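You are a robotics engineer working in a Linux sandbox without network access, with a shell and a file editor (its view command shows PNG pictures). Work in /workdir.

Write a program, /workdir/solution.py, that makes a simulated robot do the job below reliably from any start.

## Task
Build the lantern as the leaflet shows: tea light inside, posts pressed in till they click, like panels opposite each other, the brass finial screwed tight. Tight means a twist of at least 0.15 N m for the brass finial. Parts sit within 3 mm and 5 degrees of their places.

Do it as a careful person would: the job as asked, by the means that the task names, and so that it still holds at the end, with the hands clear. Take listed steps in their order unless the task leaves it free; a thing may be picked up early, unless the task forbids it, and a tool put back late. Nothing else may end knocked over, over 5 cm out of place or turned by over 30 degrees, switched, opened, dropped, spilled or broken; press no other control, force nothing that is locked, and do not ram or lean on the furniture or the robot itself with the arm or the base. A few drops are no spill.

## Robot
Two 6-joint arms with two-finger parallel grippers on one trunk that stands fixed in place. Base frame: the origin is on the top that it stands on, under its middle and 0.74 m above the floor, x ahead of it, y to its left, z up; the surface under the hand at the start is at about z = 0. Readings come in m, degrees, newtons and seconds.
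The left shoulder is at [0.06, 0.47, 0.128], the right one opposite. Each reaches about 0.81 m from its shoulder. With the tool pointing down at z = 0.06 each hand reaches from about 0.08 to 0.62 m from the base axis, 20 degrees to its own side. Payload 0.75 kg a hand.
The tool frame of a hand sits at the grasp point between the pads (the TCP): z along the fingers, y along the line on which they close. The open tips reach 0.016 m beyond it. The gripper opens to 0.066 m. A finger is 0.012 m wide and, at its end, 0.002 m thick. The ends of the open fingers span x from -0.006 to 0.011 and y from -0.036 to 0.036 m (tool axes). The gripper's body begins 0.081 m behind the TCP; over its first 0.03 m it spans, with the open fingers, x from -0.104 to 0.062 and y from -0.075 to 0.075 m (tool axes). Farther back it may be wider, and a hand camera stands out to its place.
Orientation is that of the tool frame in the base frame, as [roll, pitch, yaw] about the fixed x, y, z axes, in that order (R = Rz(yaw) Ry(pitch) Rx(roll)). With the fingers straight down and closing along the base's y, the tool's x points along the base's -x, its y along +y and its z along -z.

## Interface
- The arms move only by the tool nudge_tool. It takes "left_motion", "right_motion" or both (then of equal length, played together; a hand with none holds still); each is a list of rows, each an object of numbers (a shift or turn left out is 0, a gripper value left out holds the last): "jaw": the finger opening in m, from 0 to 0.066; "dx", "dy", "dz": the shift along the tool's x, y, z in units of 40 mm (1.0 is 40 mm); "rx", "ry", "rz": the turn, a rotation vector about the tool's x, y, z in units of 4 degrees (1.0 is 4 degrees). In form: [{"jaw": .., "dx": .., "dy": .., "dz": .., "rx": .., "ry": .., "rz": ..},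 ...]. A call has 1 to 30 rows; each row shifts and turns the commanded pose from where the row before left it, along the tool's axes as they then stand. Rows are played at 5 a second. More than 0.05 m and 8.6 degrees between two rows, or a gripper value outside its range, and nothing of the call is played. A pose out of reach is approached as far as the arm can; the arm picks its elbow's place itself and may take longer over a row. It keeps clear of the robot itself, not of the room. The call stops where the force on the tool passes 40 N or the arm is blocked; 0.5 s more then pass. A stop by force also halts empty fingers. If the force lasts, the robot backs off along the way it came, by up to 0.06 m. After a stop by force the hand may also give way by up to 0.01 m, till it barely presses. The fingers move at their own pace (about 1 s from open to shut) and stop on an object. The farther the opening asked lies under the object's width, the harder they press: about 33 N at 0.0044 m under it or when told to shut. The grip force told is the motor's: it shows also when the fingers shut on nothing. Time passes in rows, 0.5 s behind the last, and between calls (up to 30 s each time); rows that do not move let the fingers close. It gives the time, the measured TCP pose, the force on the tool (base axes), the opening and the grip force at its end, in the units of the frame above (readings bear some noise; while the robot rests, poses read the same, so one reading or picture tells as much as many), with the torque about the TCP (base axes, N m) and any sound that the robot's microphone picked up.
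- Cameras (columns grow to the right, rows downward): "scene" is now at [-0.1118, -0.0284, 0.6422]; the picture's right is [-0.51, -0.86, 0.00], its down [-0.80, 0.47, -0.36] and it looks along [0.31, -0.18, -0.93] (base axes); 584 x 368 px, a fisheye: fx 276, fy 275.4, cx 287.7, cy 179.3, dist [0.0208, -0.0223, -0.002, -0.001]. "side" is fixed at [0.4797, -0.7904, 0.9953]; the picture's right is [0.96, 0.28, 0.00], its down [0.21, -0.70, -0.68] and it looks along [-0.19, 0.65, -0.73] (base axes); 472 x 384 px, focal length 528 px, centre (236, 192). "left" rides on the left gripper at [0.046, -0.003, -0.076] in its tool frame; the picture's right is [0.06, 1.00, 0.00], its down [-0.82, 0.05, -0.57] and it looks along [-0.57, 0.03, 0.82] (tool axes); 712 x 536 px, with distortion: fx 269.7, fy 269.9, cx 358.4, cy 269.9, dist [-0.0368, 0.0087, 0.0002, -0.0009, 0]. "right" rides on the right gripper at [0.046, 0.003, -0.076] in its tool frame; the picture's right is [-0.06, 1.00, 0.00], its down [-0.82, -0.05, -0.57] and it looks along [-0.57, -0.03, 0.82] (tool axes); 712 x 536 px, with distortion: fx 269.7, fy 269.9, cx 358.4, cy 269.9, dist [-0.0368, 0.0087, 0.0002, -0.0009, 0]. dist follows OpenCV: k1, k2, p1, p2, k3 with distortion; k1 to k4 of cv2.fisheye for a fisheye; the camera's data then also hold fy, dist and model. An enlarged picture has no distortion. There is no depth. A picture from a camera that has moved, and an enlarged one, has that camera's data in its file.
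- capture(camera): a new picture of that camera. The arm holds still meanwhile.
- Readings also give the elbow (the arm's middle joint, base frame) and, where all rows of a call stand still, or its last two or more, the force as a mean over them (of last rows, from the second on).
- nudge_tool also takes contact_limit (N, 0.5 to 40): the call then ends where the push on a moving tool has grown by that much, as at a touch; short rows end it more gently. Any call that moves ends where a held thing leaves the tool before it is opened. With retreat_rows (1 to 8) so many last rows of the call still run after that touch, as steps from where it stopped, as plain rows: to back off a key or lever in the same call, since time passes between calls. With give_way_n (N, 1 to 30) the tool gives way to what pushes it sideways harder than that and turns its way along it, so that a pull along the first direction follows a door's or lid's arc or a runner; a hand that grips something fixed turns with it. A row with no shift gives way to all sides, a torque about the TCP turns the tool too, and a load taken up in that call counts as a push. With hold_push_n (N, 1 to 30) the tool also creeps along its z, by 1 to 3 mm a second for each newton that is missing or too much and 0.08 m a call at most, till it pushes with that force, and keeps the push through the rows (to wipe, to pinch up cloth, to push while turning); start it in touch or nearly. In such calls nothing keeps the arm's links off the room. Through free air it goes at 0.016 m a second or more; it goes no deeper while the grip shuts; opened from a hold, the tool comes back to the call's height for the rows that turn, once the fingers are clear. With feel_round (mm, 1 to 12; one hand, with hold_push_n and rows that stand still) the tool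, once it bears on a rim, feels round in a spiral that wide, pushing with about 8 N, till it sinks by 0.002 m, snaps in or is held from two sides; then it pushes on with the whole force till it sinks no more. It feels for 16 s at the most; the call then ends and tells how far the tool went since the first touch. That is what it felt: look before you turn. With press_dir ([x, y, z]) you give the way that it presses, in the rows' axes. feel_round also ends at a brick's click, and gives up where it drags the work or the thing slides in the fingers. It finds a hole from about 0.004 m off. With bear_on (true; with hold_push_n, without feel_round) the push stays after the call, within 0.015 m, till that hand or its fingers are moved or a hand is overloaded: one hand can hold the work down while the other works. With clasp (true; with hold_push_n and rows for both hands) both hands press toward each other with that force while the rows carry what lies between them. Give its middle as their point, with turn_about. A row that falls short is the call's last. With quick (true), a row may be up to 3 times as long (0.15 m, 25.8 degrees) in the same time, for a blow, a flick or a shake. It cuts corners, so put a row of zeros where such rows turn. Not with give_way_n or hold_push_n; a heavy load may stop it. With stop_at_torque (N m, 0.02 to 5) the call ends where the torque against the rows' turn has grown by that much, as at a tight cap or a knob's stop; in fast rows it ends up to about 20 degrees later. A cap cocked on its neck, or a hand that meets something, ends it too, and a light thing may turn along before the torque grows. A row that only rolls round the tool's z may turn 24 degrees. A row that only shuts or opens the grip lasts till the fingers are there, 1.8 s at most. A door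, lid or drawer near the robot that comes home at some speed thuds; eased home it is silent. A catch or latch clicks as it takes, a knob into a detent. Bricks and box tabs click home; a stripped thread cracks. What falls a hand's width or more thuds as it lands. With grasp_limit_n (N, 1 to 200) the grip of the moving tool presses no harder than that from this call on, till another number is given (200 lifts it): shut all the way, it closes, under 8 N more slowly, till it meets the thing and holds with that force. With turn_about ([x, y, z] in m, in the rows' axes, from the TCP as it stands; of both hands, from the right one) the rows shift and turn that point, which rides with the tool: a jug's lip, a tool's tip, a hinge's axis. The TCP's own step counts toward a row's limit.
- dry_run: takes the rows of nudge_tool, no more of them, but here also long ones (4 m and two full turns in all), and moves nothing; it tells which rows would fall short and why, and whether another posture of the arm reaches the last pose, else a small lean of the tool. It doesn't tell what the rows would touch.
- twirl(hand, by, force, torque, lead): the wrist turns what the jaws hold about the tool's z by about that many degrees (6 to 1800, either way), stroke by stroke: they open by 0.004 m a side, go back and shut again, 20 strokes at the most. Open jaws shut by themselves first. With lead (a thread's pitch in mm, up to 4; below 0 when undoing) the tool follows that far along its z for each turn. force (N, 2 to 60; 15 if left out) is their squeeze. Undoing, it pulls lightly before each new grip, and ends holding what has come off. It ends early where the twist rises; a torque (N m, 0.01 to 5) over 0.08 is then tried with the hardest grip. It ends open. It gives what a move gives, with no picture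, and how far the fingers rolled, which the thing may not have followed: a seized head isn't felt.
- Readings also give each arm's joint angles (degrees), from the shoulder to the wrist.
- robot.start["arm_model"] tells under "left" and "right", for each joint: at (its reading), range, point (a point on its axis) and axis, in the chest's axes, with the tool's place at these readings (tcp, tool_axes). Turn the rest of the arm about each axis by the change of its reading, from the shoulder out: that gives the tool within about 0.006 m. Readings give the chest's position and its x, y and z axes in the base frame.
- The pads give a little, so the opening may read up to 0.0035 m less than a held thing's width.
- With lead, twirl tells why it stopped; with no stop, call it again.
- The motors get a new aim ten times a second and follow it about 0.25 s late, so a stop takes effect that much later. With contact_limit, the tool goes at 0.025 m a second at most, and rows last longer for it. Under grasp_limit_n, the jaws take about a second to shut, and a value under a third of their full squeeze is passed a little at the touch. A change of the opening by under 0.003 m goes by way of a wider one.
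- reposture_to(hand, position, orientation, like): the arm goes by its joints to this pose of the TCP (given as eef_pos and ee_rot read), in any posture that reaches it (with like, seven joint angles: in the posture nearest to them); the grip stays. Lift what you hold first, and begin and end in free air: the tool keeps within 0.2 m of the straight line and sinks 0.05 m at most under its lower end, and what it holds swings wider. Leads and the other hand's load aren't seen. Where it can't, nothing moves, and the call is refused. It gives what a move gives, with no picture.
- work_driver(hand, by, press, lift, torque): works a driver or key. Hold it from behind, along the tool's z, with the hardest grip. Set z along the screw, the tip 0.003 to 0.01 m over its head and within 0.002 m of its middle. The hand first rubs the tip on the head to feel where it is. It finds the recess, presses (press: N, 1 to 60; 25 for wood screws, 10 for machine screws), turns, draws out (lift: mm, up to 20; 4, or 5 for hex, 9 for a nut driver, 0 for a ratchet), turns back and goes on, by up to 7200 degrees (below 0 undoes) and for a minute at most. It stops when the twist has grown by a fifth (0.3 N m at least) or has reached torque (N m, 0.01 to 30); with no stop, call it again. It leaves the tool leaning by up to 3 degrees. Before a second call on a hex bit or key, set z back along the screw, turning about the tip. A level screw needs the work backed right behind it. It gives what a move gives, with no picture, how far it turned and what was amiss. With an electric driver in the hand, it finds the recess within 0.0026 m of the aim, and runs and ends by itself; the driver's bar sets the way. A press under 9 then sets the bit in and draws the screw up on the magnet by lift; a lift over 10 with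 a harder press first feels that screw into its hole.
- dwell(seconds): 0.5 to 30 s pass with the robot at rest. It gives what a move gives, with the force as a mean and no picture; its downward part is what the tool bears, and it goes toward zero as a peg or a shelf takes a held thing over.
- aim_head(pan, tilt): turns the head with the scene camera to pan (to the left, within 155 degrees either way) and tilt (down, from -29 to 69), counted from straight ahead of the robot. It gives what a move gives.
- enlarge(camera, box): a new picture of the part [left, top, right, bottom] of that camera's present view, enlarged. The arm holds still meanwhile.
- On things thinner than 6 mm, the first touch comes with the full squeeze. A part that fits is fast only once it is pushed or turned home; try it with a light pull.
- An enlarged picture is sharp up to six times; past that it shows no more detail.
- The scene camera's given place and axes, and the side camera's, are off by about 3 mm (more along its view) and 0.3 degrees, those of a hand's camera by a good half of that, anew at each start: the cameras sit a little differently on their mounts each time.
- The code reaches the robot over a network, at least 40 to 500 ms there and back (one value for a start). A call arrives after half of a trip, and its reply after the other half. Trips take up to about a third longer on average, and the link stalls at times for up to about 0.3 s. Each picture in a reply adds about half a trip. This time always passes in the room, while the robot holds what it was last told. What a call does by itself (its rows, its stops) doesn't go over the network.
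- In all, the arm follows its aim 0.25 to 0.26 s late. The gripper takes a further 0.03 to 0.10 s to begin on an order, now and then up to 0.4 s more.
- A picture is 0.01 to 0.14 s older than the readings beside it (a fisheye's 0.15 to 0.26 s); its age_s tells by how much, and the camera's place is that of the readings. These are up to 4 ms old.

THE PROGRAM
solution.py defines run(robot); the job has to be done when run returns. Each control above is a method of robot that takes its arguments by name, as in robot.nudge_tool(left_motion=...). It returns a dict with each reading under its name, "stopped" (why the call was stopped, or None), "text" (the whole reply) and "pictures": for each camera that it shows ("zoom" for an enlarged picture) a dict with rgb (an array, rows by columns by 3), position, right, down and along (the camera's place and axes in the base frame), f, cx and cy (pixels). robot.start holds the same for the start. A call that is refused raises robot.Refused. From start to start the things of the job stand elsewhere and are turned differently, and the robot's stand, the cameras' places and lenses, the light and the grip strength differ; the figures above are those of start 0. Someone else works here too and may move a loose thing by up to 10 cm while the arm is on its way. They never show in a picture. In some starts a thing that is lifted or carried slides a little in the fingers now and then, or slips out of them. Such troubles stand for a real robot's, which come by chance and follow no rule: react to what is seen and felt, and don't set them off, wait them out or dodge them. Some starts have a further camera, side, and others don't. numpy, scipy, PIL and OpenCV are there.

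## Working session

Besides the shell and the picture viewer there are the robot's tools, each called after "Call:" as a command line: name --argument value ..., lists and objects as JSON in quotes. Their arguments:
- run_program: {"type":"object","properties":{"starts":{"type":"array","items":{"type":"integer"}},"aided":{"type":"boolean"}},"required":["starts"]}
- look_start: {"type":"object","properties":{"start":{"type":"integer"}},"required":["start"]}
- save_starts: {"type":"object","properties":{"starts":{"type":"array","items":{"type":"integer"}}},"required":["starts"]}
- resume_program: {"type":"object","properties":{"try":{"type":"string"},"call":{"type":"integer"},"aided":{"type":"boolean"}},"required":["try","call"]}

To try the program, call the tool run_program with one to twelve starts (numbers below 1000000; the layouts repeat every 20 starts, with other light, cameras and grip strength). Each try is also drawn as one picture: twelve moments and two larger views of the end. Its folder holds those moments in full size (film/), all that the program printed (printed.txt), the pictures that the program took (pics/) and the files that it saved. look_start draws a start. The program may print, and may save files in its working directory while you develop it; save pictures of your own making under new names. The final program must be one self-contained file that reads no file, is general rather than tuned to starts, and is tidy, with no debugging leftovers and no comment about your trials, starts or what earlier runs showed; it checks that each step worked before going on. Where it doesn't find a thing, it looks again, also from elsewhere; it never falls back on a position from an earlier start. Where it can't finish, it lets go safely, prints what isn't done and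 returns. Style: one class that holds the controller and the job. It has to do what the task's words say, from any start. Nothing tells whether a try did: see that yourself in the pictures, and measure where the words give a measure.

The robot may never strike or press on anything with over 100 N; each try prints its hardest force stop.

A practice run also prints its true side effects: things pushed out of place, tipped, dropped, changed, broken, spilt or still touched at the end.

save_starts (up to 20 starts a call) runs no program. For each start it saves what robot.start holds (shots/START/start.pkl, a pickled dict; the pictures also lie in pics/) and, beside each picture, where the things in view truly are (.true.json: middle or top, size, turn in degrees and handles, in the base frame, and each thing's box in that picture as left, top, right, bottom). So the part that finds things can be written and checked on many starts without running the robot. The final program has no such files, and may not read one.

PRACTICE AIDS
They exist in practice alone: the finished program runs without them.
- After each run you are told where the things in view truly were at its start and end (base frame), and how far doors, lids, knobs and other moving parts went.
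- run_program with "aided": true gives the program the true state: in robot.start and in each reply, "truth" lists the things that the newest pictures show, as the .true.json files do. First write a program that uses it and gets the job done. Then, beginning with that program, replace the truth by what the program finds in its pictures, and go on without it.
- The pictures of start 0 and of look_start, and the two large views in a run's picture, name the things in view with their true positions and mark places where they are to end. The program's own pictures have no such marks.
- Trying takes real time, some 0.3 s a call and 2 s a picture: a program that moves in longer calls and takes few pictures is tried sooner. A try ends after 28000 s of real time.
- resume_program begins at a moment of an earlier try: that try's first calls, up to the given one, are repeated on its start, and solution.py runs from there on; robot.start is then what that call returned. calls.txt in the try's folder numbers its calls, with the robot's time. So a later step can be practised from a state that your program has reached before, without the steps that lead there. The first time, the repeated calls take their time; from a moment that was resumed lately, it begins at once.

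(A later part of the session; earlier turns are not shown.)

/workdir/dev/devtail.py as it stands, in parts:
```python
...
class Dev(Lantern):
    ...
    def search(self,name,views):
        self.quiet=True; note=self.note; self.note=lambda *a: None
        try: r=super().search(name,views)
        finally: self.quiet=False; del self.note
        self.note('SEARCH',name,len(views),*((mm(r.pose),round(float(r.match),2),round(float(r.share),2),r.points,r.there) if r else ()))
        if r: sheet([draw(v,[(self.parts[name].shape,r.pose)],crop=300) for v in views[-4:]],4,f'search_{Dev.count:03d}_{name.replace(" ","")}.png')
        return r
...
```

```bash
cd /workdir; cat dev/n.sh; sh dev/n.sh 034_start517 | cut -c1-200 | tail -n +1 | awk 'NR>0' | grep -n "" | sed -n 1,10p; wc -l runs/034_start517/notes.txt; grep -n "PLAN\|MISHAP\|CHECK\|SEATED\|Stopped" runs/034_start517/notes.txt | cut -c1-170
```

```text
sed 's/  */ /g; s/\[ /[/g' runs/$1/notes.txt | sed "s/np.float64//g" | cut -c1-170
1:[6 7s] fit base [0.1 0.3 9. 0. 0. 0.1] d [0.1 0.3 -0. 0. 0. 0.1] 0.45 1.0 505 
2:[22 46s] fit base [0.1 0.3 8.9 -0.1 -0.1 0. ] d [0.1 0.3 -0.1 -0.1 -0.1 0. ] 0.39 1.0 3456 
3:[22 46s] fit post 1 [5. 226. 9. -0.2 -0. 0.5] d [0. 1. -0. -0.2 -0. 0.5] 0.32 0.93 906 
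4:[22 46s] fit post 2 [5.1 171. 9. 0. -0. 0.1] d [0.1 1. -0. 0. -0. 0.1] 0.32 0.97 1075 
5:[22 46s] fit post 3 [-50.1 226. 9. -0.1 -0.1 0.1] d [-0.1 1. -0. -0.1 -0.1 0.1] 0.32 0.97 752 
6:[22 46s] fit post 4 [-50. 171. 9. -0. -0.1 0.2] d [0. 1. -0. -0. -0.1 0.2] 0.31 0.98 1144 
7:[22 46s] fit panel 1 [-57.1 -204.9 9. -0.6 -0.2 90.2] d [-0.1 0.1 0. 0.2 -0.6 0.2] 0.39 1.0 430 
8:[22 46s] fit panel 2 [-5.2 -205.2 9. -0.5 -0. 90.4] d [-0.2 -0.2 -0. 0.1 -0.5 0.4] 0.34 1.0 508 
9:[22 46s] fit panel 3 [46.7 -205.1 9. -0.5 -0.1 89.9] d [-0.3 -0.1 -0. 0.1 -0.5 -0.1] 0.33 1.0 499 
10:[22 46s] fit panel 4 [98.8 -205.4 9. -0.4 -0.1 90.3] d [-0.2 -0.4 -0. 0.1 -0.4 0.3] 0.36 1.0 355 
451 runs/034_start517/notes.txt
16:[22 46s] PLAN copper step left [  8.5 107.7  28.1 179.6 -15.3 117.7] 1.1
26:[41 105s] PLAN black step left [ 99.1  -6.4  29.7 179.7  15.  165. ] 0.4
42:[62 138s] PLAN tea light left [-98.6 150.1  41.5 179.2  15.1 164.4] 0.1
60:[84 178s] SEATED tea light [-0.2 -0.1  0.3  0.1 -0.1  0.4] True
66:[85 178s] PLAN post 3 left [-50.2 229.7  92.8 179.9  30.1  90.1] 1.3
88:[109 223s] SEATED post 3 [-1.1 -0.1 -0.1 -0.4 -0.3  0.3] False
93:[112 236s] SEATED post 3 [-0.5 -0.1  0.3 -0.2  0.5  0.3] False
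98:[121 280s] MISHAP the post doesn't sit in its place
103:[122 280s] PLAN post 4 left [ -52.2  171.    74.7 -180.    20.1 -179.8] 0.4
141:[161 353s] SEATED post 4 [-2.1 -0.5  0.6  0.6 -1.9  1.3] False
147:[164 367s] SEATED post 4 [ 1.4  0.4  1.6 -0.7  0.9 -0.7] False
150:[169 384s] MISHAP the post doesn't sit in its place
155:[170 384s] PLAN post 4 right [ -96.6  -50.    74.4 -176.3   17.1  -93.2] 0.2
160:[179 415s] MISHAP the post 4 has moved
165:[180 415s] PLAN post 4 right [ -97.   -46.9   68.8 -163.5   -6.3  -31. ] 0.2
173:[195 470s] MISHAP the fingers missed the post 4
179:[200 474s] SEATED post 4 [ 0.  -0.1 -0.   0.   0.  -1. ] False
184:[203 487s] SEATED post 4 [ 0.3  0.3  0.   0.5  0.4 -0.7] False
191:[209 504s] PLAN post 4 right [ -97.9  -40.7   74.6 -178.3   17.   -92.7] 0.2
198:[223 560s] MISHAP the fingers missed the post 4
203:[228 564s] SEATED post 4 [ 0.2 -0.5 -0.1  0.8  0.3  0.4] False
208:[230 573s] SEATED post 4 [ 0.8 -0.7 -0.1  0.6  1.3  0.7] False
215:[236 589s] PLAN post 4 left [-97.7 -36.5  74.4 178.2  23.   86.4] 0.2
222:[250 642s] MISHAP the fingers missed the post 4
227:[255 647s] SEATED post 4 [-0.3 -0.4 -0.  -0.3  0.2 -0. ] False
232:[258 660s] SEATED post 4 [-0.2 -0.3  0.   0.   0.2 -0.1] False
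239:[264 675s] PLAN post 4 right [ -97.8  -38.9   73.7 -178.3    5.   -93.5] 0.5
246:[276 722s] MISHAP the fingers missed the post 4
251:[281 727s] SEATED post 4 [ 0.2 -0.6 -0.   0.4  0.1  0.6] False
256:[283 736s] SEATED post 4 [ 0.6 -0.3 -0.   0.9  1.3  0.7] False
263:[289 752s] PLAN post 4 left [-99.1 -36.2  74.4 176.5  30.8  84.8] 0.3
269:[301 798s] MISHAP the post 4 has moved
274:[302 798s] PLAN post 2 left [   5.1  167.3   74.8 -180.    30.   -89.9] 0.8
301:[332 857s] SEATED post 2 [-0.2  0.  -0.1  0.2  0.7 -1.3] False
306:[335 870s] SEATED post 2 [-0.4  0.2 -0.4  0.1  0.3 -0.3] False
310:[342 901s] MISHAP the post doesn't sit in its place
315:[343 901s] PLAN post 3 left [ -4.6 221.3  94.8 179.9  19.9 176.1] 2.2
324:[361 998s] MISHAP the post 3 has moved
329:[362 998s] PLAN post 1 left [  5.  228.4  74.7 180.   20.2  90.5] 0.3
349:[383 1040s] SEATED post 1 [ 0.1 -0.3 -0.3  0.1 -0.1 -0.6] True
355:[384 1040s] PLAN post 2 right [ 92.9 -59.   30.1 180.   25.   -8.3] 1.6
362:[399 1108s] MISHAP the post 2 has moved
367:[400 1108s] PLAN black step left [-159.2   59.9   21.   180.    14.6   89.3] 0.4
378:[417 1138s] PLAN copper step right [-182.  -122.7   21.2 -179.9   15.1  -59.6] 0.4
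391:[437 1174s] PLAN black step left [-201.1  140.5   20.8  179.9   14.8   59.5] 0.5
403:[456 1207s] PLAN black step left [-200.3  140.    20.9  179.9   14.8   60. ] 0.5
415:[474 1228s] PLAN black step left [-199.8  139.1   21.2  179.9   14.8   59.9] 0.5
426:[491 1248s] PLAN black step left [-199.9  139.9   20.9  179.9   14.8   60. ] 0.5
438:[509 1270s] PLAN black step left [-199.8  140.9   20.9  179.9   14.8   59.8] 0.5
```

View /workdir/runs/034_start517/film.png

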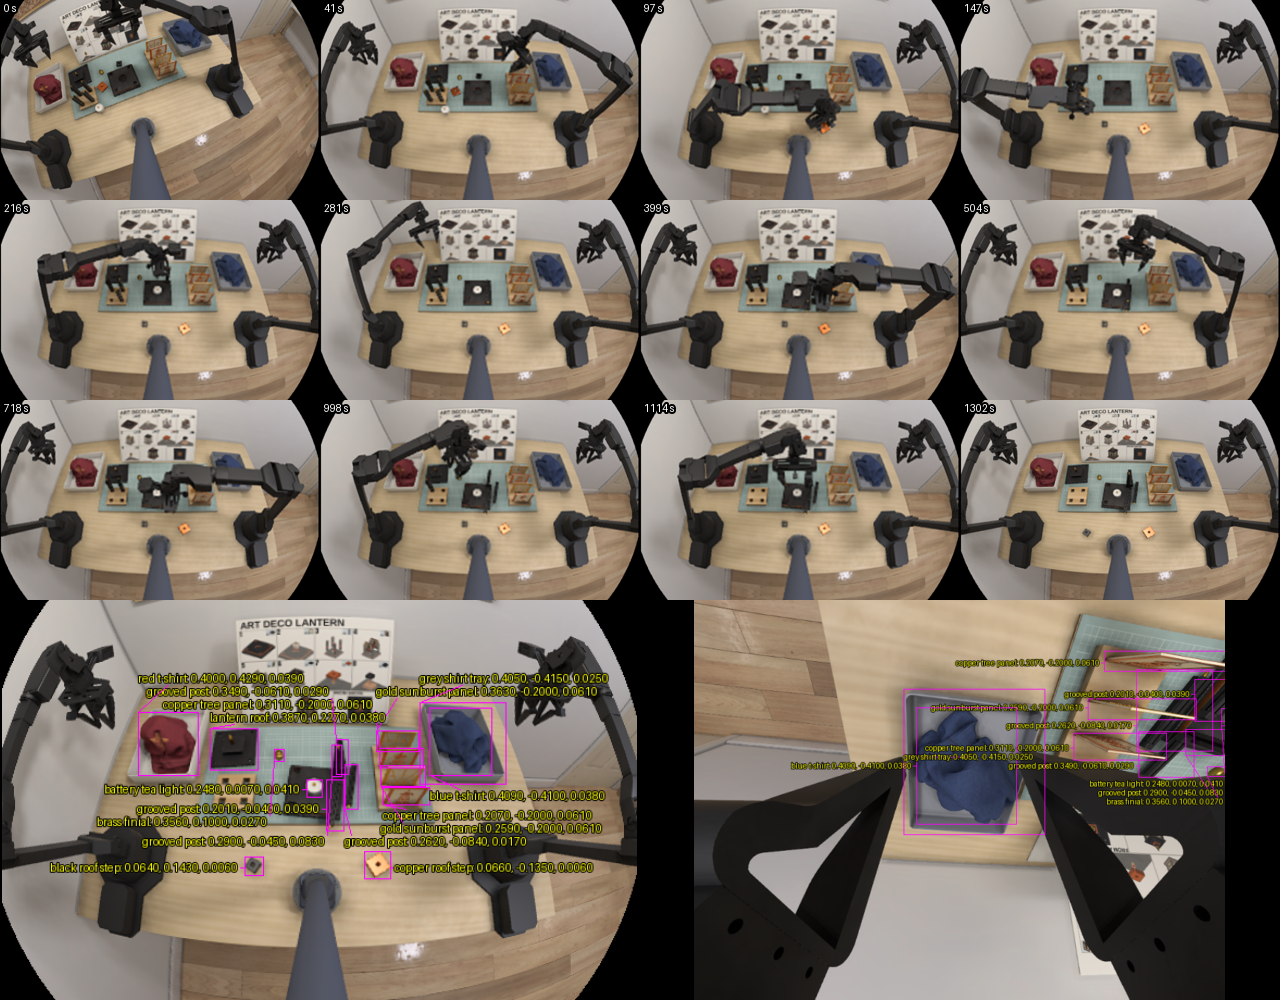

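```bash
cd /workdir; sh dev/n.sh 034_start517 | sed -n 60,104p; ls runs/034_start517 | head -60 | tr '\n' ' '
```

```text
[84 178s] SEATED tea light [-0.2 -0.1 0.3 0.1 -0.1 0.4] True
[84 178s] checkpoint 12
[85 178s] fit roof [122.2 223.1 9.3 -0.1 0.4 2.9] d [-0.1 -0. -0. 0. -0. -0.1] 0.67 0.5 11 **
[85 178s] fit copper step [-182.6 -120.7 0.6 -0.1 -0.1 120.5] d [0.1 0.8 -0. 0. -0. 0.1] 0.4 0.05 154 
[85 178s] fit black step [-159.2 58.3 0.5 0.4 -0. -0.7] d [0. -0.4 0. 0. 0. -0. ] 0.46 0.98 154 
[85 178s] fit finial [91.4 95.9 9.1 -0. -0. 0.9] d [0. 0. 0. 0. 0. 0.] 0.0 0.5 0 **
[85 178s] PLAN post 3 left [-50.2 229.7 92.8 179.9 30.1 90.1] 1.3
[87 189s] fit post 3 [-50.2 225.6 8.9 0.3 -0. 0.2] d [-0.1 -0.4 -0.1 0.4 0.1 0.1] 0.38 1.0 179 
[89 193s] near [0.4 -1. -0.1] [0. 0. 0.1]
[90 194s] gripped [-1. -1.5 0.1 -0.2 0.2 -0.2] 0.0153
[94 205s] fit post 3 [52.7 -45.3 39.8 7.4 -8.8 -1. ] d [0.8 -0.8 -1.7 -1. -0.6 -0.4] 0.29 0.97 236 
[94 205s] fit post 3 [52.8 -45.3 39.2 7.4 -8.7 -1.1] d [0.9 -0.8 -2.3 -1. -0.6 -0.5] 0.3 0.98 234 
[94 205s] fit post 3 [52.8 -45.3 39.1 7.4 -8.7 -1. ] d [0.9 -0.8 -2.5 -1. -0.6 -0.5] 0.3 0.98 233 
[94 205s] fit base [0.6 0.4 9. -0.1 -0.1 0.1] d [0.6 -0.1 0.1 -0. 0. 0.1] 0.36 1.0 569 
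[95 209s] near [0.7 1. -0.2] [0.5 -0.1 0.1]
[96 210s] move [8. 3. -3.9] -> [3.7 2.5] -4.4 [3.3, -4.9, 6.0]
[97 212s] move [0. 1.5 1.5 -8. ] -> [3.4 -1.1] -1.5 [4.7, -9.1, 5.8]
[98 213s] move [0. 1.5 1.5 -10.5] -> [3.8 -2.2] -1.5 [-0.1, -1.0, 7.6]
[99 214s] pressed 4 8.4 [-3.6, 8.2, 5.8]
[100 215s] pressed 7 8.0 [0.1, 0.0, 13.2]
[101 216s] pressed 10 7.8 [-4.2, 5.3, 12.1]
[102 217s] pressed 14 7.7 [-3.9, 6.8, 17.4]
[103 218s] pressed 18 7.4 [0.3, -0.5, 24.5]
[104 219s] pressed 24 -2.8 [-2.4, 3.8, 25.3]
[109 223s] fit base [0.3 0.2 9. -0.1 -0.1 -0. ] d [-0.3 -0.1 0. -0. -0. -0.1] 0.36 1.0 353 
[109 223s] fit post 3 [47.1 -47.9 21. -0.5 -0.4 0.3] d [-1.1 -0.1 -0.1 -0.4 -0.3 0.3] 0.08 0.39 501 **
[109 223s] fit post 3 [47.1 -47.8 26.3 -0.3 -0.2 0.3] d [-1.2 -0. 0.2 -0.2 -0.1 0.3] 0.07 0.37 505 **
[109 223s] fit post 3 [47.2 -47.8 30.6 -0.6 0.7 0.1] d [-1.1 -0.1 -0.6 -0.4 0.8 0.1] 0.07 0.34 514 **
[109 223s] SEATED post 3 [-1.1 -0.1 -0.1 -0.4 -0.3 0.3] False
[112 236s] fit base [0.4 0.1 9. -0.1 -0.1 0. ] d [0.1 -0.2 0. -0. 0. 0. ] 0.36 1.0 653 
[112 236s] fit post 3 [48. -47.9 21.5 -0.3 0.5 0.4] d [-0.5 -0.1 0.3 -0.2 0.5 0.3] 0.09 0.5 561 **
[112 236s] fit post 3 [47.2 -47.9 26.9 -0.6 0.6 0.2] d [-1.2 -0. 0.8 -0.4 0.7 0.2] 0.09 0.5 571 **
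[112 236s] fit post 3 [47.1 -47.7 30.3 -0.2 0.5 0.6] d [-1.3 0.1 -0.8 -0.1 0.6 0.5] 0.08 0.48 576 **
[112 236s] SEATED post 3 [-0.5 -0.1 0.3 -0.2 0.5 0.3] False
[115 244s] SEARCH post 3 2 [63.3 165.5 17.5 87.3 86.1 90.1] 0.24 1.0 296 True
[117 252s] SEARCH post 3 3 [59.7 269.5 17.6 -158.2 89. -154.4] 0.17 1.0 328 False
[119 265s] SEARCH post 3 4 [171.4 284.7 16.8 -8.9 88.8 -96.4] 0.15 0.99 659 False
[121 280s] SEARCH post 3 5 [-2.7 221.2 29. 0.1 -0.1 86.1] 0.27 0.92 351 True
[121 280s] MISHAP the post doesn't sit in its place
[122 280s] fit roof [122.1 223. 9.3 -0. 0.3 3.1] d [-0.2 -0.1 -0. 0. -0. 0. ] 0.41 0.96 419 
[122 280s] fit copper step [-182.6 -120.7 0.6 -0.1 -0.1 120.5] d [0.1 0.8 -0. 0. -0. 0.1] 0.4 0.05 154 
[122 280s] fit black step [-159.2 58.2 0.5 0.4 -0. -0.7] d [0. -0.4 0. 0. 0. -0. ] 0.45 0.35 154 
[122 280s] fit finial [91.4 95.8 9.1 -0. -0. 0.9] d [-0. -0.1 -0. 0. -0. 0. ] 0.44 0.94 160 
[122 280s] PLAN post 4 left [-52.2 171. 74.7 -180. 20.1 -179.8] 0.4
[124 301s] fit post 4 [-49.7 170.9 8.9 -0.1 0. 0.4] d [0.2 -0.1 -0.1 -0.1 0.1 0.2] 0.34 0.94 178 
calls.txt ck_11.pkl ck_12.pkl film film.png fit_006_base.png fit_022_base.png fit_022_panel1.png fit_022_panel2.png fit_022_panel3.png fit_022_panel4.png fit_022_post1.png fit_022_post2.png fit_022_post3.png fit_022_post4.png fit_024_copperstep.png fit_031_copperstep.png fit_041_copperstep.png fit_043_blackstep.png fit_052_blackstep.png fit_061_blackstep.png fit_064_tealight.png fit_071_base.png fit_071_tealight.png fit_084_base.png fit_084_tealight.png fit_087_post3.png fit_094_base.png fit_094_post3.png fit_109_base.png fit_109_post3.png fit_112_base.png fit_112_post3.png fit_124_post4.png fit_131_base.png fit_131_post4.png fit_139_base.png fit_139_post4.png fit_161_base.png fit_161_post4.png fit_164_base.png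 fit_164_post4.png fit_173_post4.png fit_174_post4.png fit_183_post4.png fit_184_post4.png fit_200_base.png fit_200_post4.png fit_203_base.png fit_203_post4.png fit_212_post4.png fit_213_post4.png fit_228_base.png fit_228_post4.png fit_230_base.png fit_230_post4.png fit_239_post4.png fit_240_post4.png fit_255_base.png fit_255_post4.png 
```

```bash
cd /workdir; cat src/b_vision.py; cat dev/devtail.py
```

```text
# ---------------------------------------------------------------------------- pictures

def lens_pose(picture):
    result = pose(picture["position"])
    axes = np.array([picture["right"], picture["down"], picture["along"]]).T
    result[:3, :3] = Rotation.from_matrix(axes).as_matrix()
    return result


def raw_pixels(picture, local):
    """Where points in the camera's frame lie in its plain, distorted picture."""
    side = np.linalg.norm(local[:, :2], axis=1, keepdims=True) + 1e-9
    angle = np.arctan2(side, local[:, 2:])
    first, second = picture.get("dist", (0, 0))[:2]
    radius = angle if picture.get("model") == "fisheye" else np.tan(np.minimum(angle, 1.1))
    radius = radius * (1 + first * radius ** 2 + second * radius ** 4)
    return local[:, :2] / side * radius * picture["f"] + [picture["cx"], picture["cy"]]


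def pixels(view, points):
    local = (points - view.lens[:3, 3]) @ view.lens[:3, :3]
    return local[..., :2] / np.maximum(local[..., 2:], 1e-3) * view.f + view.centre


def rays(view, spots):
    flat = (spots - view.centre) / view.f
    return unit(np.concatenate([flat, np.ones_like(flat[..., :1])], -1))


def on_plane(lens, directions, height=MAT):
    """Where rays of the camera meet a level plane, and after what length."""
    directions = directions @ lens[:3, :3].T
    lengths = (height - lens[2, 3]) / np.minimum(directions[..., 2], -1e-3)
    return lens[:3, 3] + directions * lengths[..., None], lengths


def sample(image, spots):
    spots = spots.astype(np.float32)
    return cv2.remap(image, spots[..., 0], spots[..., 1], cv2.INTER_LINEAR, borderMode=cv2.BORDER_REPLICATE)


def within(view, spots, margin=3):
    return ((spots > margin) & (spots < np.array(view.rgb.shape[1::-1]) - 1 - margin)).all(-1)


def disc(size):
    return cv2.getStructuringElement(cv2.MORPH_ELLIPSE, (int(size) | 1,) * 2)


def bare_mat(points, eye, margin=0.0):
    """Which points of the mat's plane are mat that the board's own fittings leave in sight."""
    def inside(where, solid, extra):
        low, high = solid.corners.min(0)[:2], solid.corners.max(0)[:2]
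        return ((where[..., :2] > low - extra) & (where[..., :2] < high + extra)).all(-1)
    bare = inside(points, BOARD, -margin)
    for solid in (SHAPES["base"].solids[0], HOLDER, RACK):
        for share in (0, 0.018 / (eye[2] - MAT)):
            bare &= ~inside(points + (eye - points) * share, solid, margin)
    return bare


def grid_lines(view):
    """Rays to points on the mat's bright lines, which way each line runs, their weights, and rays to the mat."""
    height, width = view.rgb.shape[:2]
    logs = np.log(view.rgb.astype(np.float32) + 8)
    coarse = rays(view, np.stack(np.meshgrid(np.arange(2, width, 4), np.arange(2, height, 4)), -1))
    ground, lengths = on_plane(view.lens, coarse)
    smooth = cv2.GaussianBlur(logs, (0, 0), 1.5)
    green, light = smooth[..., 1] - smooth[..., 0], smooth[..., 1]
    likely = bare_mat(ground, view.lens[:3, 3], 0.005) & (light[2::4, 2::4] > np.log(60))
    if likely.sum() < 50:
        return None
    level = np.percentile(green[2::4, 2::4][likely], 70)
    usual = np.median(light[2::4, 2::4][likely & (green[2::4, 2::4] > level - 0.03)])
    blur = max(1.0, view.f * 0.01 / np.median(lengths[likely]) / 14)
    mat = ((green > level - 0.06) & (light > usual - 0.5)).astype(np.uint8)
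    mat = cv2.morphologyEx(mat, cv2.MORPH_CLOSE, disc(3 * blur))
    row, column = np.nonzero(cv2.erode(mat, disc(6 * blur)))
    grey = cv2.GaussianBlur(logs.mean(-1), (0, 0), blur)
    gx, gy, xx, yy, xy = [cv2.Sobel(grey, cv2.CV_32F, a, b)[row, column] / scale
                          for a, b, scale in ((1, 0, 8), (0, 1, 8), (2, 0, 4), (0, 2, 4), (1, 1, 4))]
    spread = np.hypot((xx - yy) / 2, xy)
    bend = (xx + yy) / 2 - spread
    angle = 0.5 * np.arctan2(-2 * xy, yy - xx)
    across = np.c_[np.cos(angle), np.sin(angle)]
    offset = across * (-(gx * across[:, 0] + gy * across[:, 1]) / np.minimum(bend, -1e-9))[:, None]
    crest = np.flatnonzero((bend * blur ** 2 < -0.006) & (abs(offset).max(1) < 0.55) & (spread > -0.3 * bend))
    if len(crest) < 200:
        return None
    crest = np.random.default_rng(0).permutation(crest)[:6000]
    spots = np.c_[column, row][crest] + offset[crest]
    directions = rays(view, spots)
    planes = unit(np.cross(directions, rays(view, spots + across[crest, ::-1] * [-1, 1]))) @ view.lens[:3, :3].T
    square = abs(planes[:, :2]).min(1) < 0.22
    weights = np.minimum(bend[crest] / np.median(bend[crest]), 2.0)
    plain = cv2.erode(mat, disc(3))[2::4, 2::4] > 0
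    return SimpleNamespace(rays=directions[square], axes=abs(planes[square, :2]).argmax(1), weights=weights[square],
                           blur=blur, mat=coarse[plain], colour=np.median(smooth[2::4, 2::4][plain], 0))


def off_grid(values, axes):
    return (values - GRID_START[axes] + PITCH[axes] / 2) % PITCH[axes] - PITCH[axes] / 2


def grow_grid(view, lines, patch, middle):
    """Fits the camera's pose to a patch of grid lines and then, as it gets surer, to all of them."""
    each, axes = np.arange(len(lines.axes)), lines.axes
    ground = on_plane(view.lens, lines.rays)[0]
    warps = np.stack(np.meshgrid(*[np.arange(-0.16, 0.161, 0.02)] * 2), -1).reshape(-1, 2)
    goal = np.zeros(len(axes))
    for axis in (0, 1):
        chosen = patch & (axes == axis)
        spans = (warps + np.eye(2)[axis]) @ (ground[chosen] - middle)[:, :2].T
        waves = np.exp(2j * np.pi * spans / PITCH[axis]) @ lines.weights[chosen]
        best = abs(waves).argmax()
        start = middle[axis] - off_grid(middle[axis] + np.angle(waves[best]) / 2 / np.pi * PITCH[axis], axis)
        goal[chosen] = start + spans[best]
    patch = patch & (abs(off_grid(goal, axes)) < 0.002)
    goal -= off_grid(goal, axes)
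    lens, prior = view.lens, np.diag([0.02 ** -2] * 3 + [0.07 ** -2] * 3)
    certainty = prior
    for turn in range(14):
        ground, lengths = on_plane(lens, lines.rays)
        reach = ground - lens[:3, 3]
        pull = np.eye(3)[axes]
        pull[:, 2] = -reach[each, axes] / np.minimum(reach[:, 2], -0.005)
        slopes = np.c_[pull, np.cross(reach, pull)]
        noise = np.linalg.norm(pull, axis=1) * lengths / view.f * lines.blur
        if turn < 3:
            errors = ground[each, axes] - goal
            weights = patch / (1 + (errors / 0.003) ** 2)
        else:
            errors = off_grid(ground[each, axes], axes)
            doubt = (slopes @ np.linalg.inv(certainty) * slopes).sum(1)
            weights = (doubt < MM ** 2) / (1 + errors ** 2 / ((0.6 * noise) ** 2 + doubt)) ** 2
        weights = weights * lines.weights / noise ** 2
        certainty = slopes.T @ (slopes * weights[:, None]) + prior
        lens = moved(lens, -np.linalg.solve(certainty, slopes.T @ (weights * errors) + prior @ gap(view.lens, lens)))
    return lens, np.linalg.inv(certainty), np.mean(abs(errors) < np.minimum(0.8 * noise, MM))


def locate(view, squares=0):
    """The camera's true pose and its covariance, from the mat's grid, and the mat's colour as it sees it.

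    The pose in view.lens must be right to half a square, or to so many squares more; then the mat's outline decides.
    """
    lines = grid_lines(view)
    if lines is None or len(lines.axes) < 150:
        return None
    ground, lengths = on_plane(view.lens, lines.rays)
    seeds = ground[::max(1, len(ground) // 60)]
    near = np.linalg.norm(ground - seeds[:, None], axis=2) < 0.025
    merits = np.minimum(*[near @ (lines.weights * (lines.axes == axis) * lengths) for axis in (0, 1)])
    for _ in range(4):
        best = merits.argmax()
        lens, covariance, agreeing = grow_grid(view, lines, near[best], seeds[best])
        if agreeing > 0.7:
            break
        merits = merits * (np.linalg.norm(seeds - seeds[best], axis=1) > 0.03)
    else:
        return None
    if squares:
        mat = on_plane(lens, lines.mat[::max(1, len(lines.mat) // 3000)])[0]
        steps = range(-squares, squares + 1)
        shifts = np.array([(x * PITCH[0], y * PITCH[1], 0) for x in steps for y in steps])
        lens[:3, 3] += shifts[np.argmax([bare_mat(mat + shift, lens[:3, 3] + shift).sum() for shift in shifts])]
    return SimpleNamespace(lens=lens, covariance=covariance, colour=lines.colour)


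def edge_image(view):
    """The picture without the grid's thin lines, in tones whose steps weigh alike in light and shade."""
    line = view.f * 0.0011 / max(view.lens[2, 3] * 1.2, 0.1) + 2.5
    tones = cv2.GaussianBlur(np.sqrt(view.rgb.astype(np.float32) + 4), (0, 0), 0.7)
    return cv2.morphologyEx(tones, cv2.MORPH_OPEN, disc(line))


def colour_masks(view, mat):
    """Where the picture has each of the kit's colours, judged against the mat's."""
    logs = np.log(cv2.GaussianBlur(view.rgb.astype(np.float32), (0, 0), 1) + 8) - mat
    light, red, yellow = logs.mean(-1), logs[..., 0] - logs[..., 1], logs[..., 1] - logs[..., 2]
    masks = {"white": (light > -0.45) & (abs(red - 0.125) < 0.055) & (abs(yellow - 0.015) < 0.06),
             "black": (light < -0.55) & (abs(red - 0.19) < 0.15) & (yellow < 0.35),
             "copper": (red > 0.45) & (yellow < 1.15 * red),
             "brass": (yellow > 0.33) & (yellow > 1.4 * red)}
    return {colour: mask.astype(np.float32) for colour, mask in masks.items()}


def shown(view, points):
    """Which of some points the picture shows."""
    result = within(view, pixels(view, points))
    result[result] = in_sight(points[result], view.lens[:3, 3], view.screens)
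    return result


def share_of(colour, points, views):
    """How many of the points that the pictures show have a colour, as a share; a half if too few are shown."""
    hits = np.concatenate([sample(view.colours[colour], pixels(view, points)[None])[0, shown(view, points)] for view in views])
    return hits.mean() if len(hits) >= 12 else 0.5


def likely_places(form, views, floors):
    """Spots, bearings and leans at which the shape would cover a patch of its colour, the likeliest first."""
    shapes = [(yaw, 0) for yaw in np.arange(0, 360 / form.turns, 15)]
    shapes += [(yaw, lean) for lean in form.lies for yaw in range(0, 360, 15)]
    cells = level_grid(0.28, 0.42, 0.004, 0.0)
    cells[..., 2] = floor_at(cells, floors) + min(0.55 * form.solids[0].corners[:, 2].max(), 0.014)
    votes, counts = np.zeros(cells.shape[:2]), 0.3
    for view in views:
        clear = cv2.erode(shown(view, cells).astype(np.float32), disc(3))
        votes, counts = votes + clear * (sample(view.colours[form.colour], pixels(view, cells)) - 0.4), counts + clear
    scores = []
    for yaw, lean in shapes:
        frame, fine = resting(form, np.zeros(3), yaw, lean), np.zeros((220, 220), np.uint8)
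        for solid in form.solids:
            cv2.fillConvexPoly(fine, cv2.convexHull(np.int32(carry(frame, solid.corners)[:, 1::-1] / MM + 110.5)), 1)
        around = cv2.dilate(fine, disc(25)) - cv2.dilate(fine, disc(9))
        inside, around = [cv2.resize(16.0 * mask / mask.sum(), (55, 55), interpolation=cv2.INTER_AREA) for mask in (fine, around)]
        scores.append(cv2.filter2D(votes / counts, -1, inside) - cv2.filter2D(votes.clip(0) / counts, -1, around))
    scores, places = np.array(scores), []
    while len(places) < 3 and scores.max() > 0.08:
        spot = cells[np.unravel_index(scores.argmax(), scores.shape)[1:]]
        near = np.linalg.norm((cells - spot)[..., :2], axis=-1) < 0.02 + np.ptp(form.corners, axis=0).max() / 2
        best = scores[:, near].max(1)
        upright = sum(lean == 0 for _, lean in shapes)
        order = [*np.argsort(-best[:upright])[:2], *upright + np.argsort(-best[upright:])[:6]]
        places.append([(cells[near][scores[each, near].argmax()], *shapes[each]) for each in order])
        scores[:, near] = 0
    return places


def edges_near(view, form, frame, spread):
    """For each edge point of a shape in sight: the picture's steps across it, and how the pose moves it."""
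    eye = view.lens[:3, 3]
    local_eye = carry(inverse(frame), eye)
    facing = np.einsum("nkj,nj->nk", form.faces, unit(local_eye - form.points))
    crease = (form.faces[:, 0] * form.faces[:, 1]).sum(1)
    drawn = (facing.max(1) > 0) & ((facing.min(1) < 0) | (crease < 0.6) | (crease > 0.9999))
    points = carry(frame, form.points)
    chosen = np.flatnonzero(drawn & within(view, pixels(view, points)))
    chosen = chosen[in_sight(form.points[chosen], local_eye, form.solids)]
    chosen = chosen[in_sight(points[chosen], eye, view.screens)]
    if len(chosen) < 8:
        return None
    points, outline = points[chosen], facing[chosen].min(1) < 0
    spots = pixels(view, points)
    along = unit(pixels(view, points + form.tangents[chosen] @ frame[:3, :3].T * 1e-4) - spots)
    across = along[:, ::-1] * [1, -1]
    pull = np.stack([((pixels(view, points + 1e-5 * axis) - spots) * across).sum(1) / 1e-5 for axis in np.eye(3)], 1)
    slopes = np.c_[pull, np.cross(points - frame[:3, 3], pull)]
    reach = int(np.clip(3 * np.linalg.norm(slopes @ spread, axis=1).max(), 5, 70))
    offsets = np.arange(-reach - 2, reach + 3)
    line = spots[:, None] + offsets[:, None] * across[:, None]
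    profile = sum(sample(view.tones, line + shift * along[:, None]) for shift in (-2, 0, 2)) / 3
    steps = np.sqrt(((profile[:, 2:] - profile[:, :-2]) ** 2).mean(2))
    before, here, after = steps[:, :-2], steps[:, 1:-1], steps[:, 2:]
    places = offsets[2:-2] + (before - after) / np.minimum(2 * (before + after - 2 * here), -1e-6)
    strengths = np.where(outline[:, None], here / (here + 1.5), 0.4 * here / (here + 0.4))
    outward = np.sign((pull * (form.faces[chosen].sum(1) @ frame[:3, :3].T)).sum(1))
    brighter = (profile[:, 3:-1] - profile[:, 1:-3]).sum(2) * outward[:, None] > 0
    if form.colour == "black":
        strengths = np.where(brighter | ~outline[:, None], strengths, np.minimum(strengths, 0.25))
    strengths = strengths * ((here >= before) & (here > after))
    best = np.argsort(-strengths / (1 + (offsets[2:-2] / reach) ** 2), 1)[:, :4]
    return slopes, np.take_along_axis(places, best, 1).clip(-99, 99), np.take_along_axis(strengths, best, 1)


def fit(form, guess, spread, views):
    """The pose near the guess at which the shape's edges lie on the pictures' edges.

    The columns of spread are the likely errors of the guess.  A random search that narrows down comes first and
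    least squares end it.  The result holds the pose, how well the edges match (0 to 1) and the covariance.
    """
    random = np.random.default_rng(0)
    mean, root = np.zeros(6), np.eye(6)
    for stage in range(5):
        frame, start = moved(guess, spread @ mean), mean
        found = [edges_near(view, form, frame, spread @ root) for view in views]
        found = [each for each in found if each]
        if not found:
            return SimpleNamespace(pose=guess, match=0.0, points=0, covariance=spread @ spread.T)
        slopes, places, strengths = [np.concatenate(column) for column in zip(*found)]
        slopes = slopes @ spread
        if stage < 3:
            some = random.permutation(len(slopes))[:300]
            for _ in range(3):
                trials = mean + random.standard_normal((300, 6)) @ root.T
                slack = 1.0 + 0.4 * np.linalg.norm(slopes[some] @ root, axis=1)
                misses = (((trials - start) @ slopes[some].T)[..., None] - places[some]) / slack[:, None]
                scores = (strengths[some] / (1 + misses ** 2)).max(2).mean(1) - 0.002 * (trials ** 2).sum(1)
                best = trials[np.argsort(-scores)[:20]]
                mean = best.mean(0)
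                root = np.linalg.cholesky(0.85 * np.cov(best.T) + 0.15 * root @ root.T)
            continue
        for _ in range(4):
            misses = places - (slopes @ (mean - start))[:, None]
            votes = strengths / (1 + (misses / 1.2) ** 2) ** 2
            nearest = votes.argmax(1)[:, None]
            weights = np.take_along_axis(votes * strengths, nearest, 1)[:, 0]
            certainty = slopes.T @ (slopes * weights[:, None]) * 0.5 + np.eye(6)
            pull = 0.5 * slopes.T @ (weights * np.take_along_axis(misses, nearest, 1)[:, 0]) - mean
            mean = mean + np.linalg.solve(certainty, pull)
        root = np.linalg.cholesky(np.linalg.inv(certainty))
    return SimpleNamespace(pose=moved(guess, spread @ mean), points=len(slopes),
                           match=(strengths / (1 + (misses / 1.5) ** 2)).max(1).mean(),
                           covariance=spread @ root @ root.T @ spread.T)


def doubt(shifts, turns, axes=np.eye(4), about=(0, 0, 0)):
    """A spread for fit(): errors in mm and degrees along some axes, turning about a point beside the origin."""
    spread = np.zeros((6, 6))
    spread[:3, :3] = axes[:3, :3] * np.array(shifts) * MM
    spread[3:, 3:] = axes[:3, :3] * np.array(turns) * DEG
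    spread[:3, 3:] = np.cross(about, spread[3:, 3:].T).T
    return spread


import pickle, time, os
class Dev(Lantern):
    log=[]; count=0; t0=time.time()
    def ask(self,control,**kw):
        try: r=super().ask(control,**kw)
        finally: Dev.count+=1
        Dev.log.append(dict(n=Dev.count,name=control,kw=kw,r={k:v for k,v in r.items() if k!='pictures'},aim={h:a.aim.copy() for h,a in self.arms.items()}))
        if r.get('stopped'): self.note('STOP',control,r['stopped'])
        if r.get('heard'): self.note('HEARD',r['heard'])
        return r
    def note(self,*a): print(f"[{Dev.count} {self.readings['clock']:.0f}s]",*a,file=open('notes.txt','a'))
    def check(self,tag):
        pickle.dump({k:v for k,v in self.__dict__.items() if k not in('robot','note') and not callable(v)},open(f'ck_{tag}.pkl','wb')); self.note('checkpoint',tag)
    def restore(self,path):
        self.__dict__.update(pickle.load(open(path,'rb'))); self.readings.update(self.robot.start)
    def measure(self,name,guess,spread,views):
        r=super().measure(name,guess,spread,views)
        self.note('fit',name,mm(r.pose),'d',gmm(guess,r.pose),round(float(r.match),2),round(float(r.share),2),r.points,'' if r.there else '**')
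        if not self.quiet: sheet([draw(v,[(self.parts[name].shape,r.pose)],crop=400) for v in views],len(views),f'fit_{Dev.count:03d}_{name.replace(" ","")}.png')
        return r
    quiet=False
    def search(self,name,views):
        self.quiet=True; note=self.note; self.note=lambda *a: None
        try: r=super().search(name,views)
        finally: self.quiet=False; del self.note
        self.note('SEARCH',name,len(views),*((mm(r.pose),round(float(r.match),2),round(float(r.share),2),r.points,r.there) if r else ()))
        if r: sheet([draw(v,[(self.parts[name].shape,r.pose)],crop=300) for v in views[-4:]],4,f'search_{Dev.count:03d}_{name.replace(" ","")}.png')
        return r
    def keep_track(self):
        self.quiet=True
        try: super().keep_track()
        finally: self.quiet=False
    def tr(self,names=('brass finial','lantern roof','lantern base')):
        if 'truth' not in self.readings: return ''
        r=self.ask('capture',camera='scene'); T={t['name']:t for t in r['truth']}
        return [(np.round(np.array(T[n]['centre'])*1000).astype(int).tolist(),int(T[n].get('yaw'))) for n in names if n in T]
    def dump(self): pickle.dump(Dev.log,open('log.pkl','wb')); print('real',round(time.time()-Dev.t0))
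def run(robot):
    x=Dev(robot)
    try: main(x)
    except Exception:
        import traceback; x.note('CRASH',traceback.format_exc()); print('CRASH')
    finally: x.dump()
def resumed(robot,path):
    x=Dev.__new__(Dev); x.robot=robot; x.restore(path); return x
```

```bash
cd /workdir; cat > dev/dives.py <<'E'
import re,sys,glob
for run in sys.argv[1:]:
  for d in sorted(glob.glob(f'runs/{run}_start*')):
    L=[re.sub(r'\s+',' ',l).replace('[ ','[') for l in open(d+'/notes.txt')]
    cur=None; out=[]
    for l in L:
        if ' PLAN ' in l:
            if cur: print(d[5:],cur,' '.join(out))
            m=re.search(r'PLAN (post \d|tea light)',l); cur=m.group(1)[:3] if m else None; out=[]
        elif cur:
            m=re.search(r' move \[(.*?)\] -> \[(.*?)\] (\S+)',l)
            if m:
                a=[float(x) for x in m.group(1).split()]; i=[float(x) for x in m.group(2).split()]
                out.append(f"{'U' if a[0]==0 else ''}{a[-1]:.0f}>{m.group(3)}")
            m=re.search(r'pressed (\d+) (\S+)',l)
            if m: out.append(f"p{m.group(1)}:{m.group(2)}")
            if 'HEARD' in l: out.append('S' if 'snap' in l else 'P' if 'pop' in l else 'H')
            if 'MISHAP' in l: out.append('MISHAP')
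    if cur: print(d[5:],cur,' '.join(out))
E
python3 dev/dives.py 034 | cut -c10-
```

```text
501 tea -5>-3.3 -4>-5.0 -9>-8.2 U-8>-9.7 U-10>-9.7
501 pos -4>-2.5 -2>-1.8 -8>-5.1 U-8>-9.1 S U-10>-10.3
501 pos -4>-1.2 -2>-0.5 9>4.6 -4>-1.5 -3>-2.7 -8>-3.5 -3>-2.2 -8>-3.8 -3>-3.0 -8>-5.5 U-8>-8.9 U-10>-9.0 p4:0.8 S p7:-0.5
501 pos -4>-2.1 -2>-2.7 -8>-5.9 U-8>-8.6 U-10>-8.8 S p4:-0.3
501 pos -4>-2.7 -2>-3.5 -8>-7.1 U-8>-8.7 S U-10>-10.0
504 tea -5>-2.3 -4>-1.4 -9>-1.8 -4>-1.8 -9>-1.8 -4>-1.7 -9>-2.0 -4>-1.1 -9>-2.1 9>4.7 -5>-2.6 -5>-4.3 -9>-6.7 U-8>-8.8 U-10>-8.8
504 pos -4>-2.2 -2>-3.1 -8>-5.1 U-8>-9.2 S U-10>-10.0
504 pos -4>-1.5 -2>-2.8 -8>-4.4 U-8>-8.0 U-10>-8.1 S p4:0.9
504 pos -4>-2.7 -2>-2.6 -8>-4.9 U-8>-9.4 S U-10>-10.4
504 pos -4>-2.7 -2>-2.2 -8>-4.7 U-8>-9.1 U-10>-9.4 S p4:-0.5
505 tea MISHAP
505 tea -5>-0.4 9>4.1 -5>-3.0 -5>-6.1 U-8>-8.6 U-10>-8.5
505 pos -4>-2.4 -2>-2.9 -8>-4.8 U-8>-8.9 U-10>-9.2 S p4:-0.1
505 pos -4>-1.4 -2>-0.9 -8>-1.3 -2>-1.1 -8>-1.5 -2>-1.5 -8>-1.6 -2>-1.5 -8>-1.8 9>4.4 -4>-1.5 -3>-2.6 -8>-3.7 -3>-3.1 -8>-4.6 U-8>-8.3 U-10>-9.0 p4:0.2 S p7:-1.1
505 pos -4>-1.9 -2>-2.3 -8>-5.7 U-8>-6.0 U-10>-7.6 S p4:-0.2
505 pos -4>-2.3 -2>-3.2 -8>-6.5 U-8>-8.7 U-10>-9.0 p4:0.8 S p7:-0.1
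507 tea -5>-2.0 -4>-1.7 -9>-1.4 -4>-1.8 -9>-1.7 -4>-1.3 -9>-0.9 9>3.4 -5>-2.5 -5>-5.2 -9>-7.3 U-8>-8.7 U-10>-8.7
507 pos -4>-2.0 -2>-2.1 -8>-5.9 U-8>-8.4 U-10>-8.6 S p4:0.2
507 pos -4>-2.2 -2>-2.5 -8>-5.2 U-8>-8.8 S U-10>-9.9
507 pos -4>-2.4 -2>-2.9 -8>-6.5 U-8>-8.9 S U-10>-9.3
507 pos -4>-2.5 -2>-2.7 -8>-5.4 U-8>-8.9 S U-10>-10.2
508 tea -5>-4.2 -4>-4.7 -9>-6.7 U-8>-8.2 U-10>-9.9
508 pos -4>-2.5 -2>-3.1 -8>-6.4 U-8>-8.9 S U-10>-10.2
508 pos -4>-3.0 -2>-3.3 -8>-7.1 U-8>-9.4 S U-10>-10.5
508 pos -4>-2.4 -2>-1.5 -8>-5.9 U-8>-8.4 S U-10>-10.4
508 pos -4>-2.1 -2>-2.1 -8>-6.8 U-8>-8.7 S U-10>-9.9
510 tea -5>-1.5 -4>-0.9 9>6.9 -5>-1.2 -5>-1.5 -9>-1.7 -5>-1.6 -9>-1.7 -5>-1.2 -9>-1.0 -5>-1.3 -9>-1.1 9>4.3 -5>-3.1 -4>-3.6 -9>-5.2 -4>-3.4 -9>-4.6 -4>-3.3 -9>-4.3 -4>-3.2 -9>-5.0 9>5.7 -5>-2.7 -5>-5.1 -9>-6.0 U-8>-7.4 U-10>-8.5
510 pos -4>-2.5 -2>-1.5 -8>-1.8 -2>-1.9 -8>-2.0 -2>-1.5 -8>-2.7 -2>-4.0 -8>-4.6 U-8>-9.7 S U-10>-10.9
510 pos -4>-2.0 -2>-3.8 -8>-5.1 U-8>-7.4 U-10>-9.2 S p4:-0.0
510 pos -4>-2.0 -2>-1.7 -8>-5.7 U-8>-8.9 S U-10>-9.7
510 pos -4>-2.4 -2>-2.7 -8>-5.7 U-8>-9.0 S U-10>-10.2
511 tea -5>-3.3 -4>-4.7 -9>-9.4 U-8>-8.8 U-10>-9.1
511 pos -4>-2.1 -2>1.0 9>3.6 -4>-0.8 -3>-0.1 9>8.2 -4>-1.4 -2>-3.3 -8>-6.1 U-8>-7.7 U-10>-8.4 S p4:0.7
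511 pos -4>0.3 9>5.1 -4>-1.7 -3>-1.9 -8>-2.6 -3>-5.2 S U-8>-9.6 U-10>-9.8
511 pos -4>-2.3 -2>-2.1 -8>-5.8 U-8>-9.1 S U-10>-10.1
511 pos -4>-2.7 -2>-3.2 -8>-5.4 U-8>-9.2 S U-10>-10.5
513 tea -5>-3.4 -4>-5.2 -9>-5.8 U-8>-8.2 U-10>-9.6
513 pos -4>-0.7 -2>0.8 9>5.0 -4>1.9 9>7.3 -4>-2.1 -2>-1.5 -8>-5.4 U-8>-8.2 S U-10>-9.5
513 pos -4>-1.8 -2>-3.7 -8>-5.8 U-8>-7.0 U-10>-9.2 S p4:-0.6
513 pos -4>-1.6 -2>-1.6 -8>-5.4 U-8>-7.9 U-10>-8.3 S p4:0.8
513 pos -4>-2.4 -2>-2.0 -8>-4.7 U-8>-8.5 U-10>-8.9 S p4:-0.4
514 tea -5>-3.2 -4>-3.8 -9>-7.9 U-8>-9.7 U-10>-9.7
514 pos -4>-1.6 -2>-1.6 -8>-5.3 U-8>-8.0 S U-10>-8.9
514 pos -4>-2.3 -2>-2.5 -8>-6.0 U-8>-8.9 S U-10>-10.3
514 pos -4>-2.0 -2>-2.8 -8>-6.1 U-8>-8.1 S U-10>-9.4
514 pos -4>-1.7 -2>-1.9 -8>-6.2 U-8>-8.1 S U-10>-9.5
516 tea -5>-4.1 -4>-5.9 U-8>-9.4 U-10>-10.1
516 pos -4>-3.0 -2>-3.2 -8>-7.9 U-8>-9.7 U-10>-9.7 S p4:-0.9
516 pos -4>-3.0 -2>-3.0 -8>-6.6 U-8>-9.6 S U-10>-10.5
516 pos -4>-1.2 -2>-2.3 -8>-5.3 U-8>-7.9 S U-10>-9.0
516 pos -4>-2.3 -2>-3.2 -8>-6.9 U-8>-8.0 S U-10>-10.3
517 tea -5>-1.6 -4>-3.4 -9>-7.6 U-8>-9.7 U-10>-9.4
517 pos -4>-4.4 U-8>-1.5 U-10>-1.5 p4:8.4 p7:8.0 p10:7.8 p14:7.7 p18:7.4 p24:-2.8 MISHAP
517 pos -4>6.3 9>4.6 -4>-3.9 -3>-4.0 -8>-4.0 -3>-4.1 -8>-4.2 U-8>-3.4 U-10>-3.5 p4:6.6 p7:6.3 p10:6.1 p14:5.5 p18:-2.4 p24:-5.9 MISHAP
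517 pos MISHAP
517 pos MISHAP
517 pos MISHAP
517 pos MISHAP
517 pos MISHAP
517 pos MISHAP
517 pos -4>1.2 9>1.8 -4>-9.8 U-8>-14.4 U-10>-17.1 MISHAP
517 pos MISHAP
517 pos -4>-2.3 -2>-2.1 -8>-5.4 U-8>-8.8 S U-10>-10.0
517 pos MISHAP
519 tea -5>-3.6 -4>-4.3 -9>-8.4 U-8>-8.5 U-10>-8.5
519 pos -4>-2.1 -2>-3.1 -8>-7.2 U-8>-9.1 S U-10>-9.8
519 pos -4>-2.5 -2>-3.0 -8>-6.8 U-8>-8.9 S U-10>-9.9
519 pos -4>-2.2 -2>-2.5 -8>-6.0 U-8>-7.9 U-10>-8.8 S p4:0.2
519 pos -4>-2.5 -2>-3.5 -8>-6.6 U-8>-8.6 U-10>-8.8 S p4:-0.0
```

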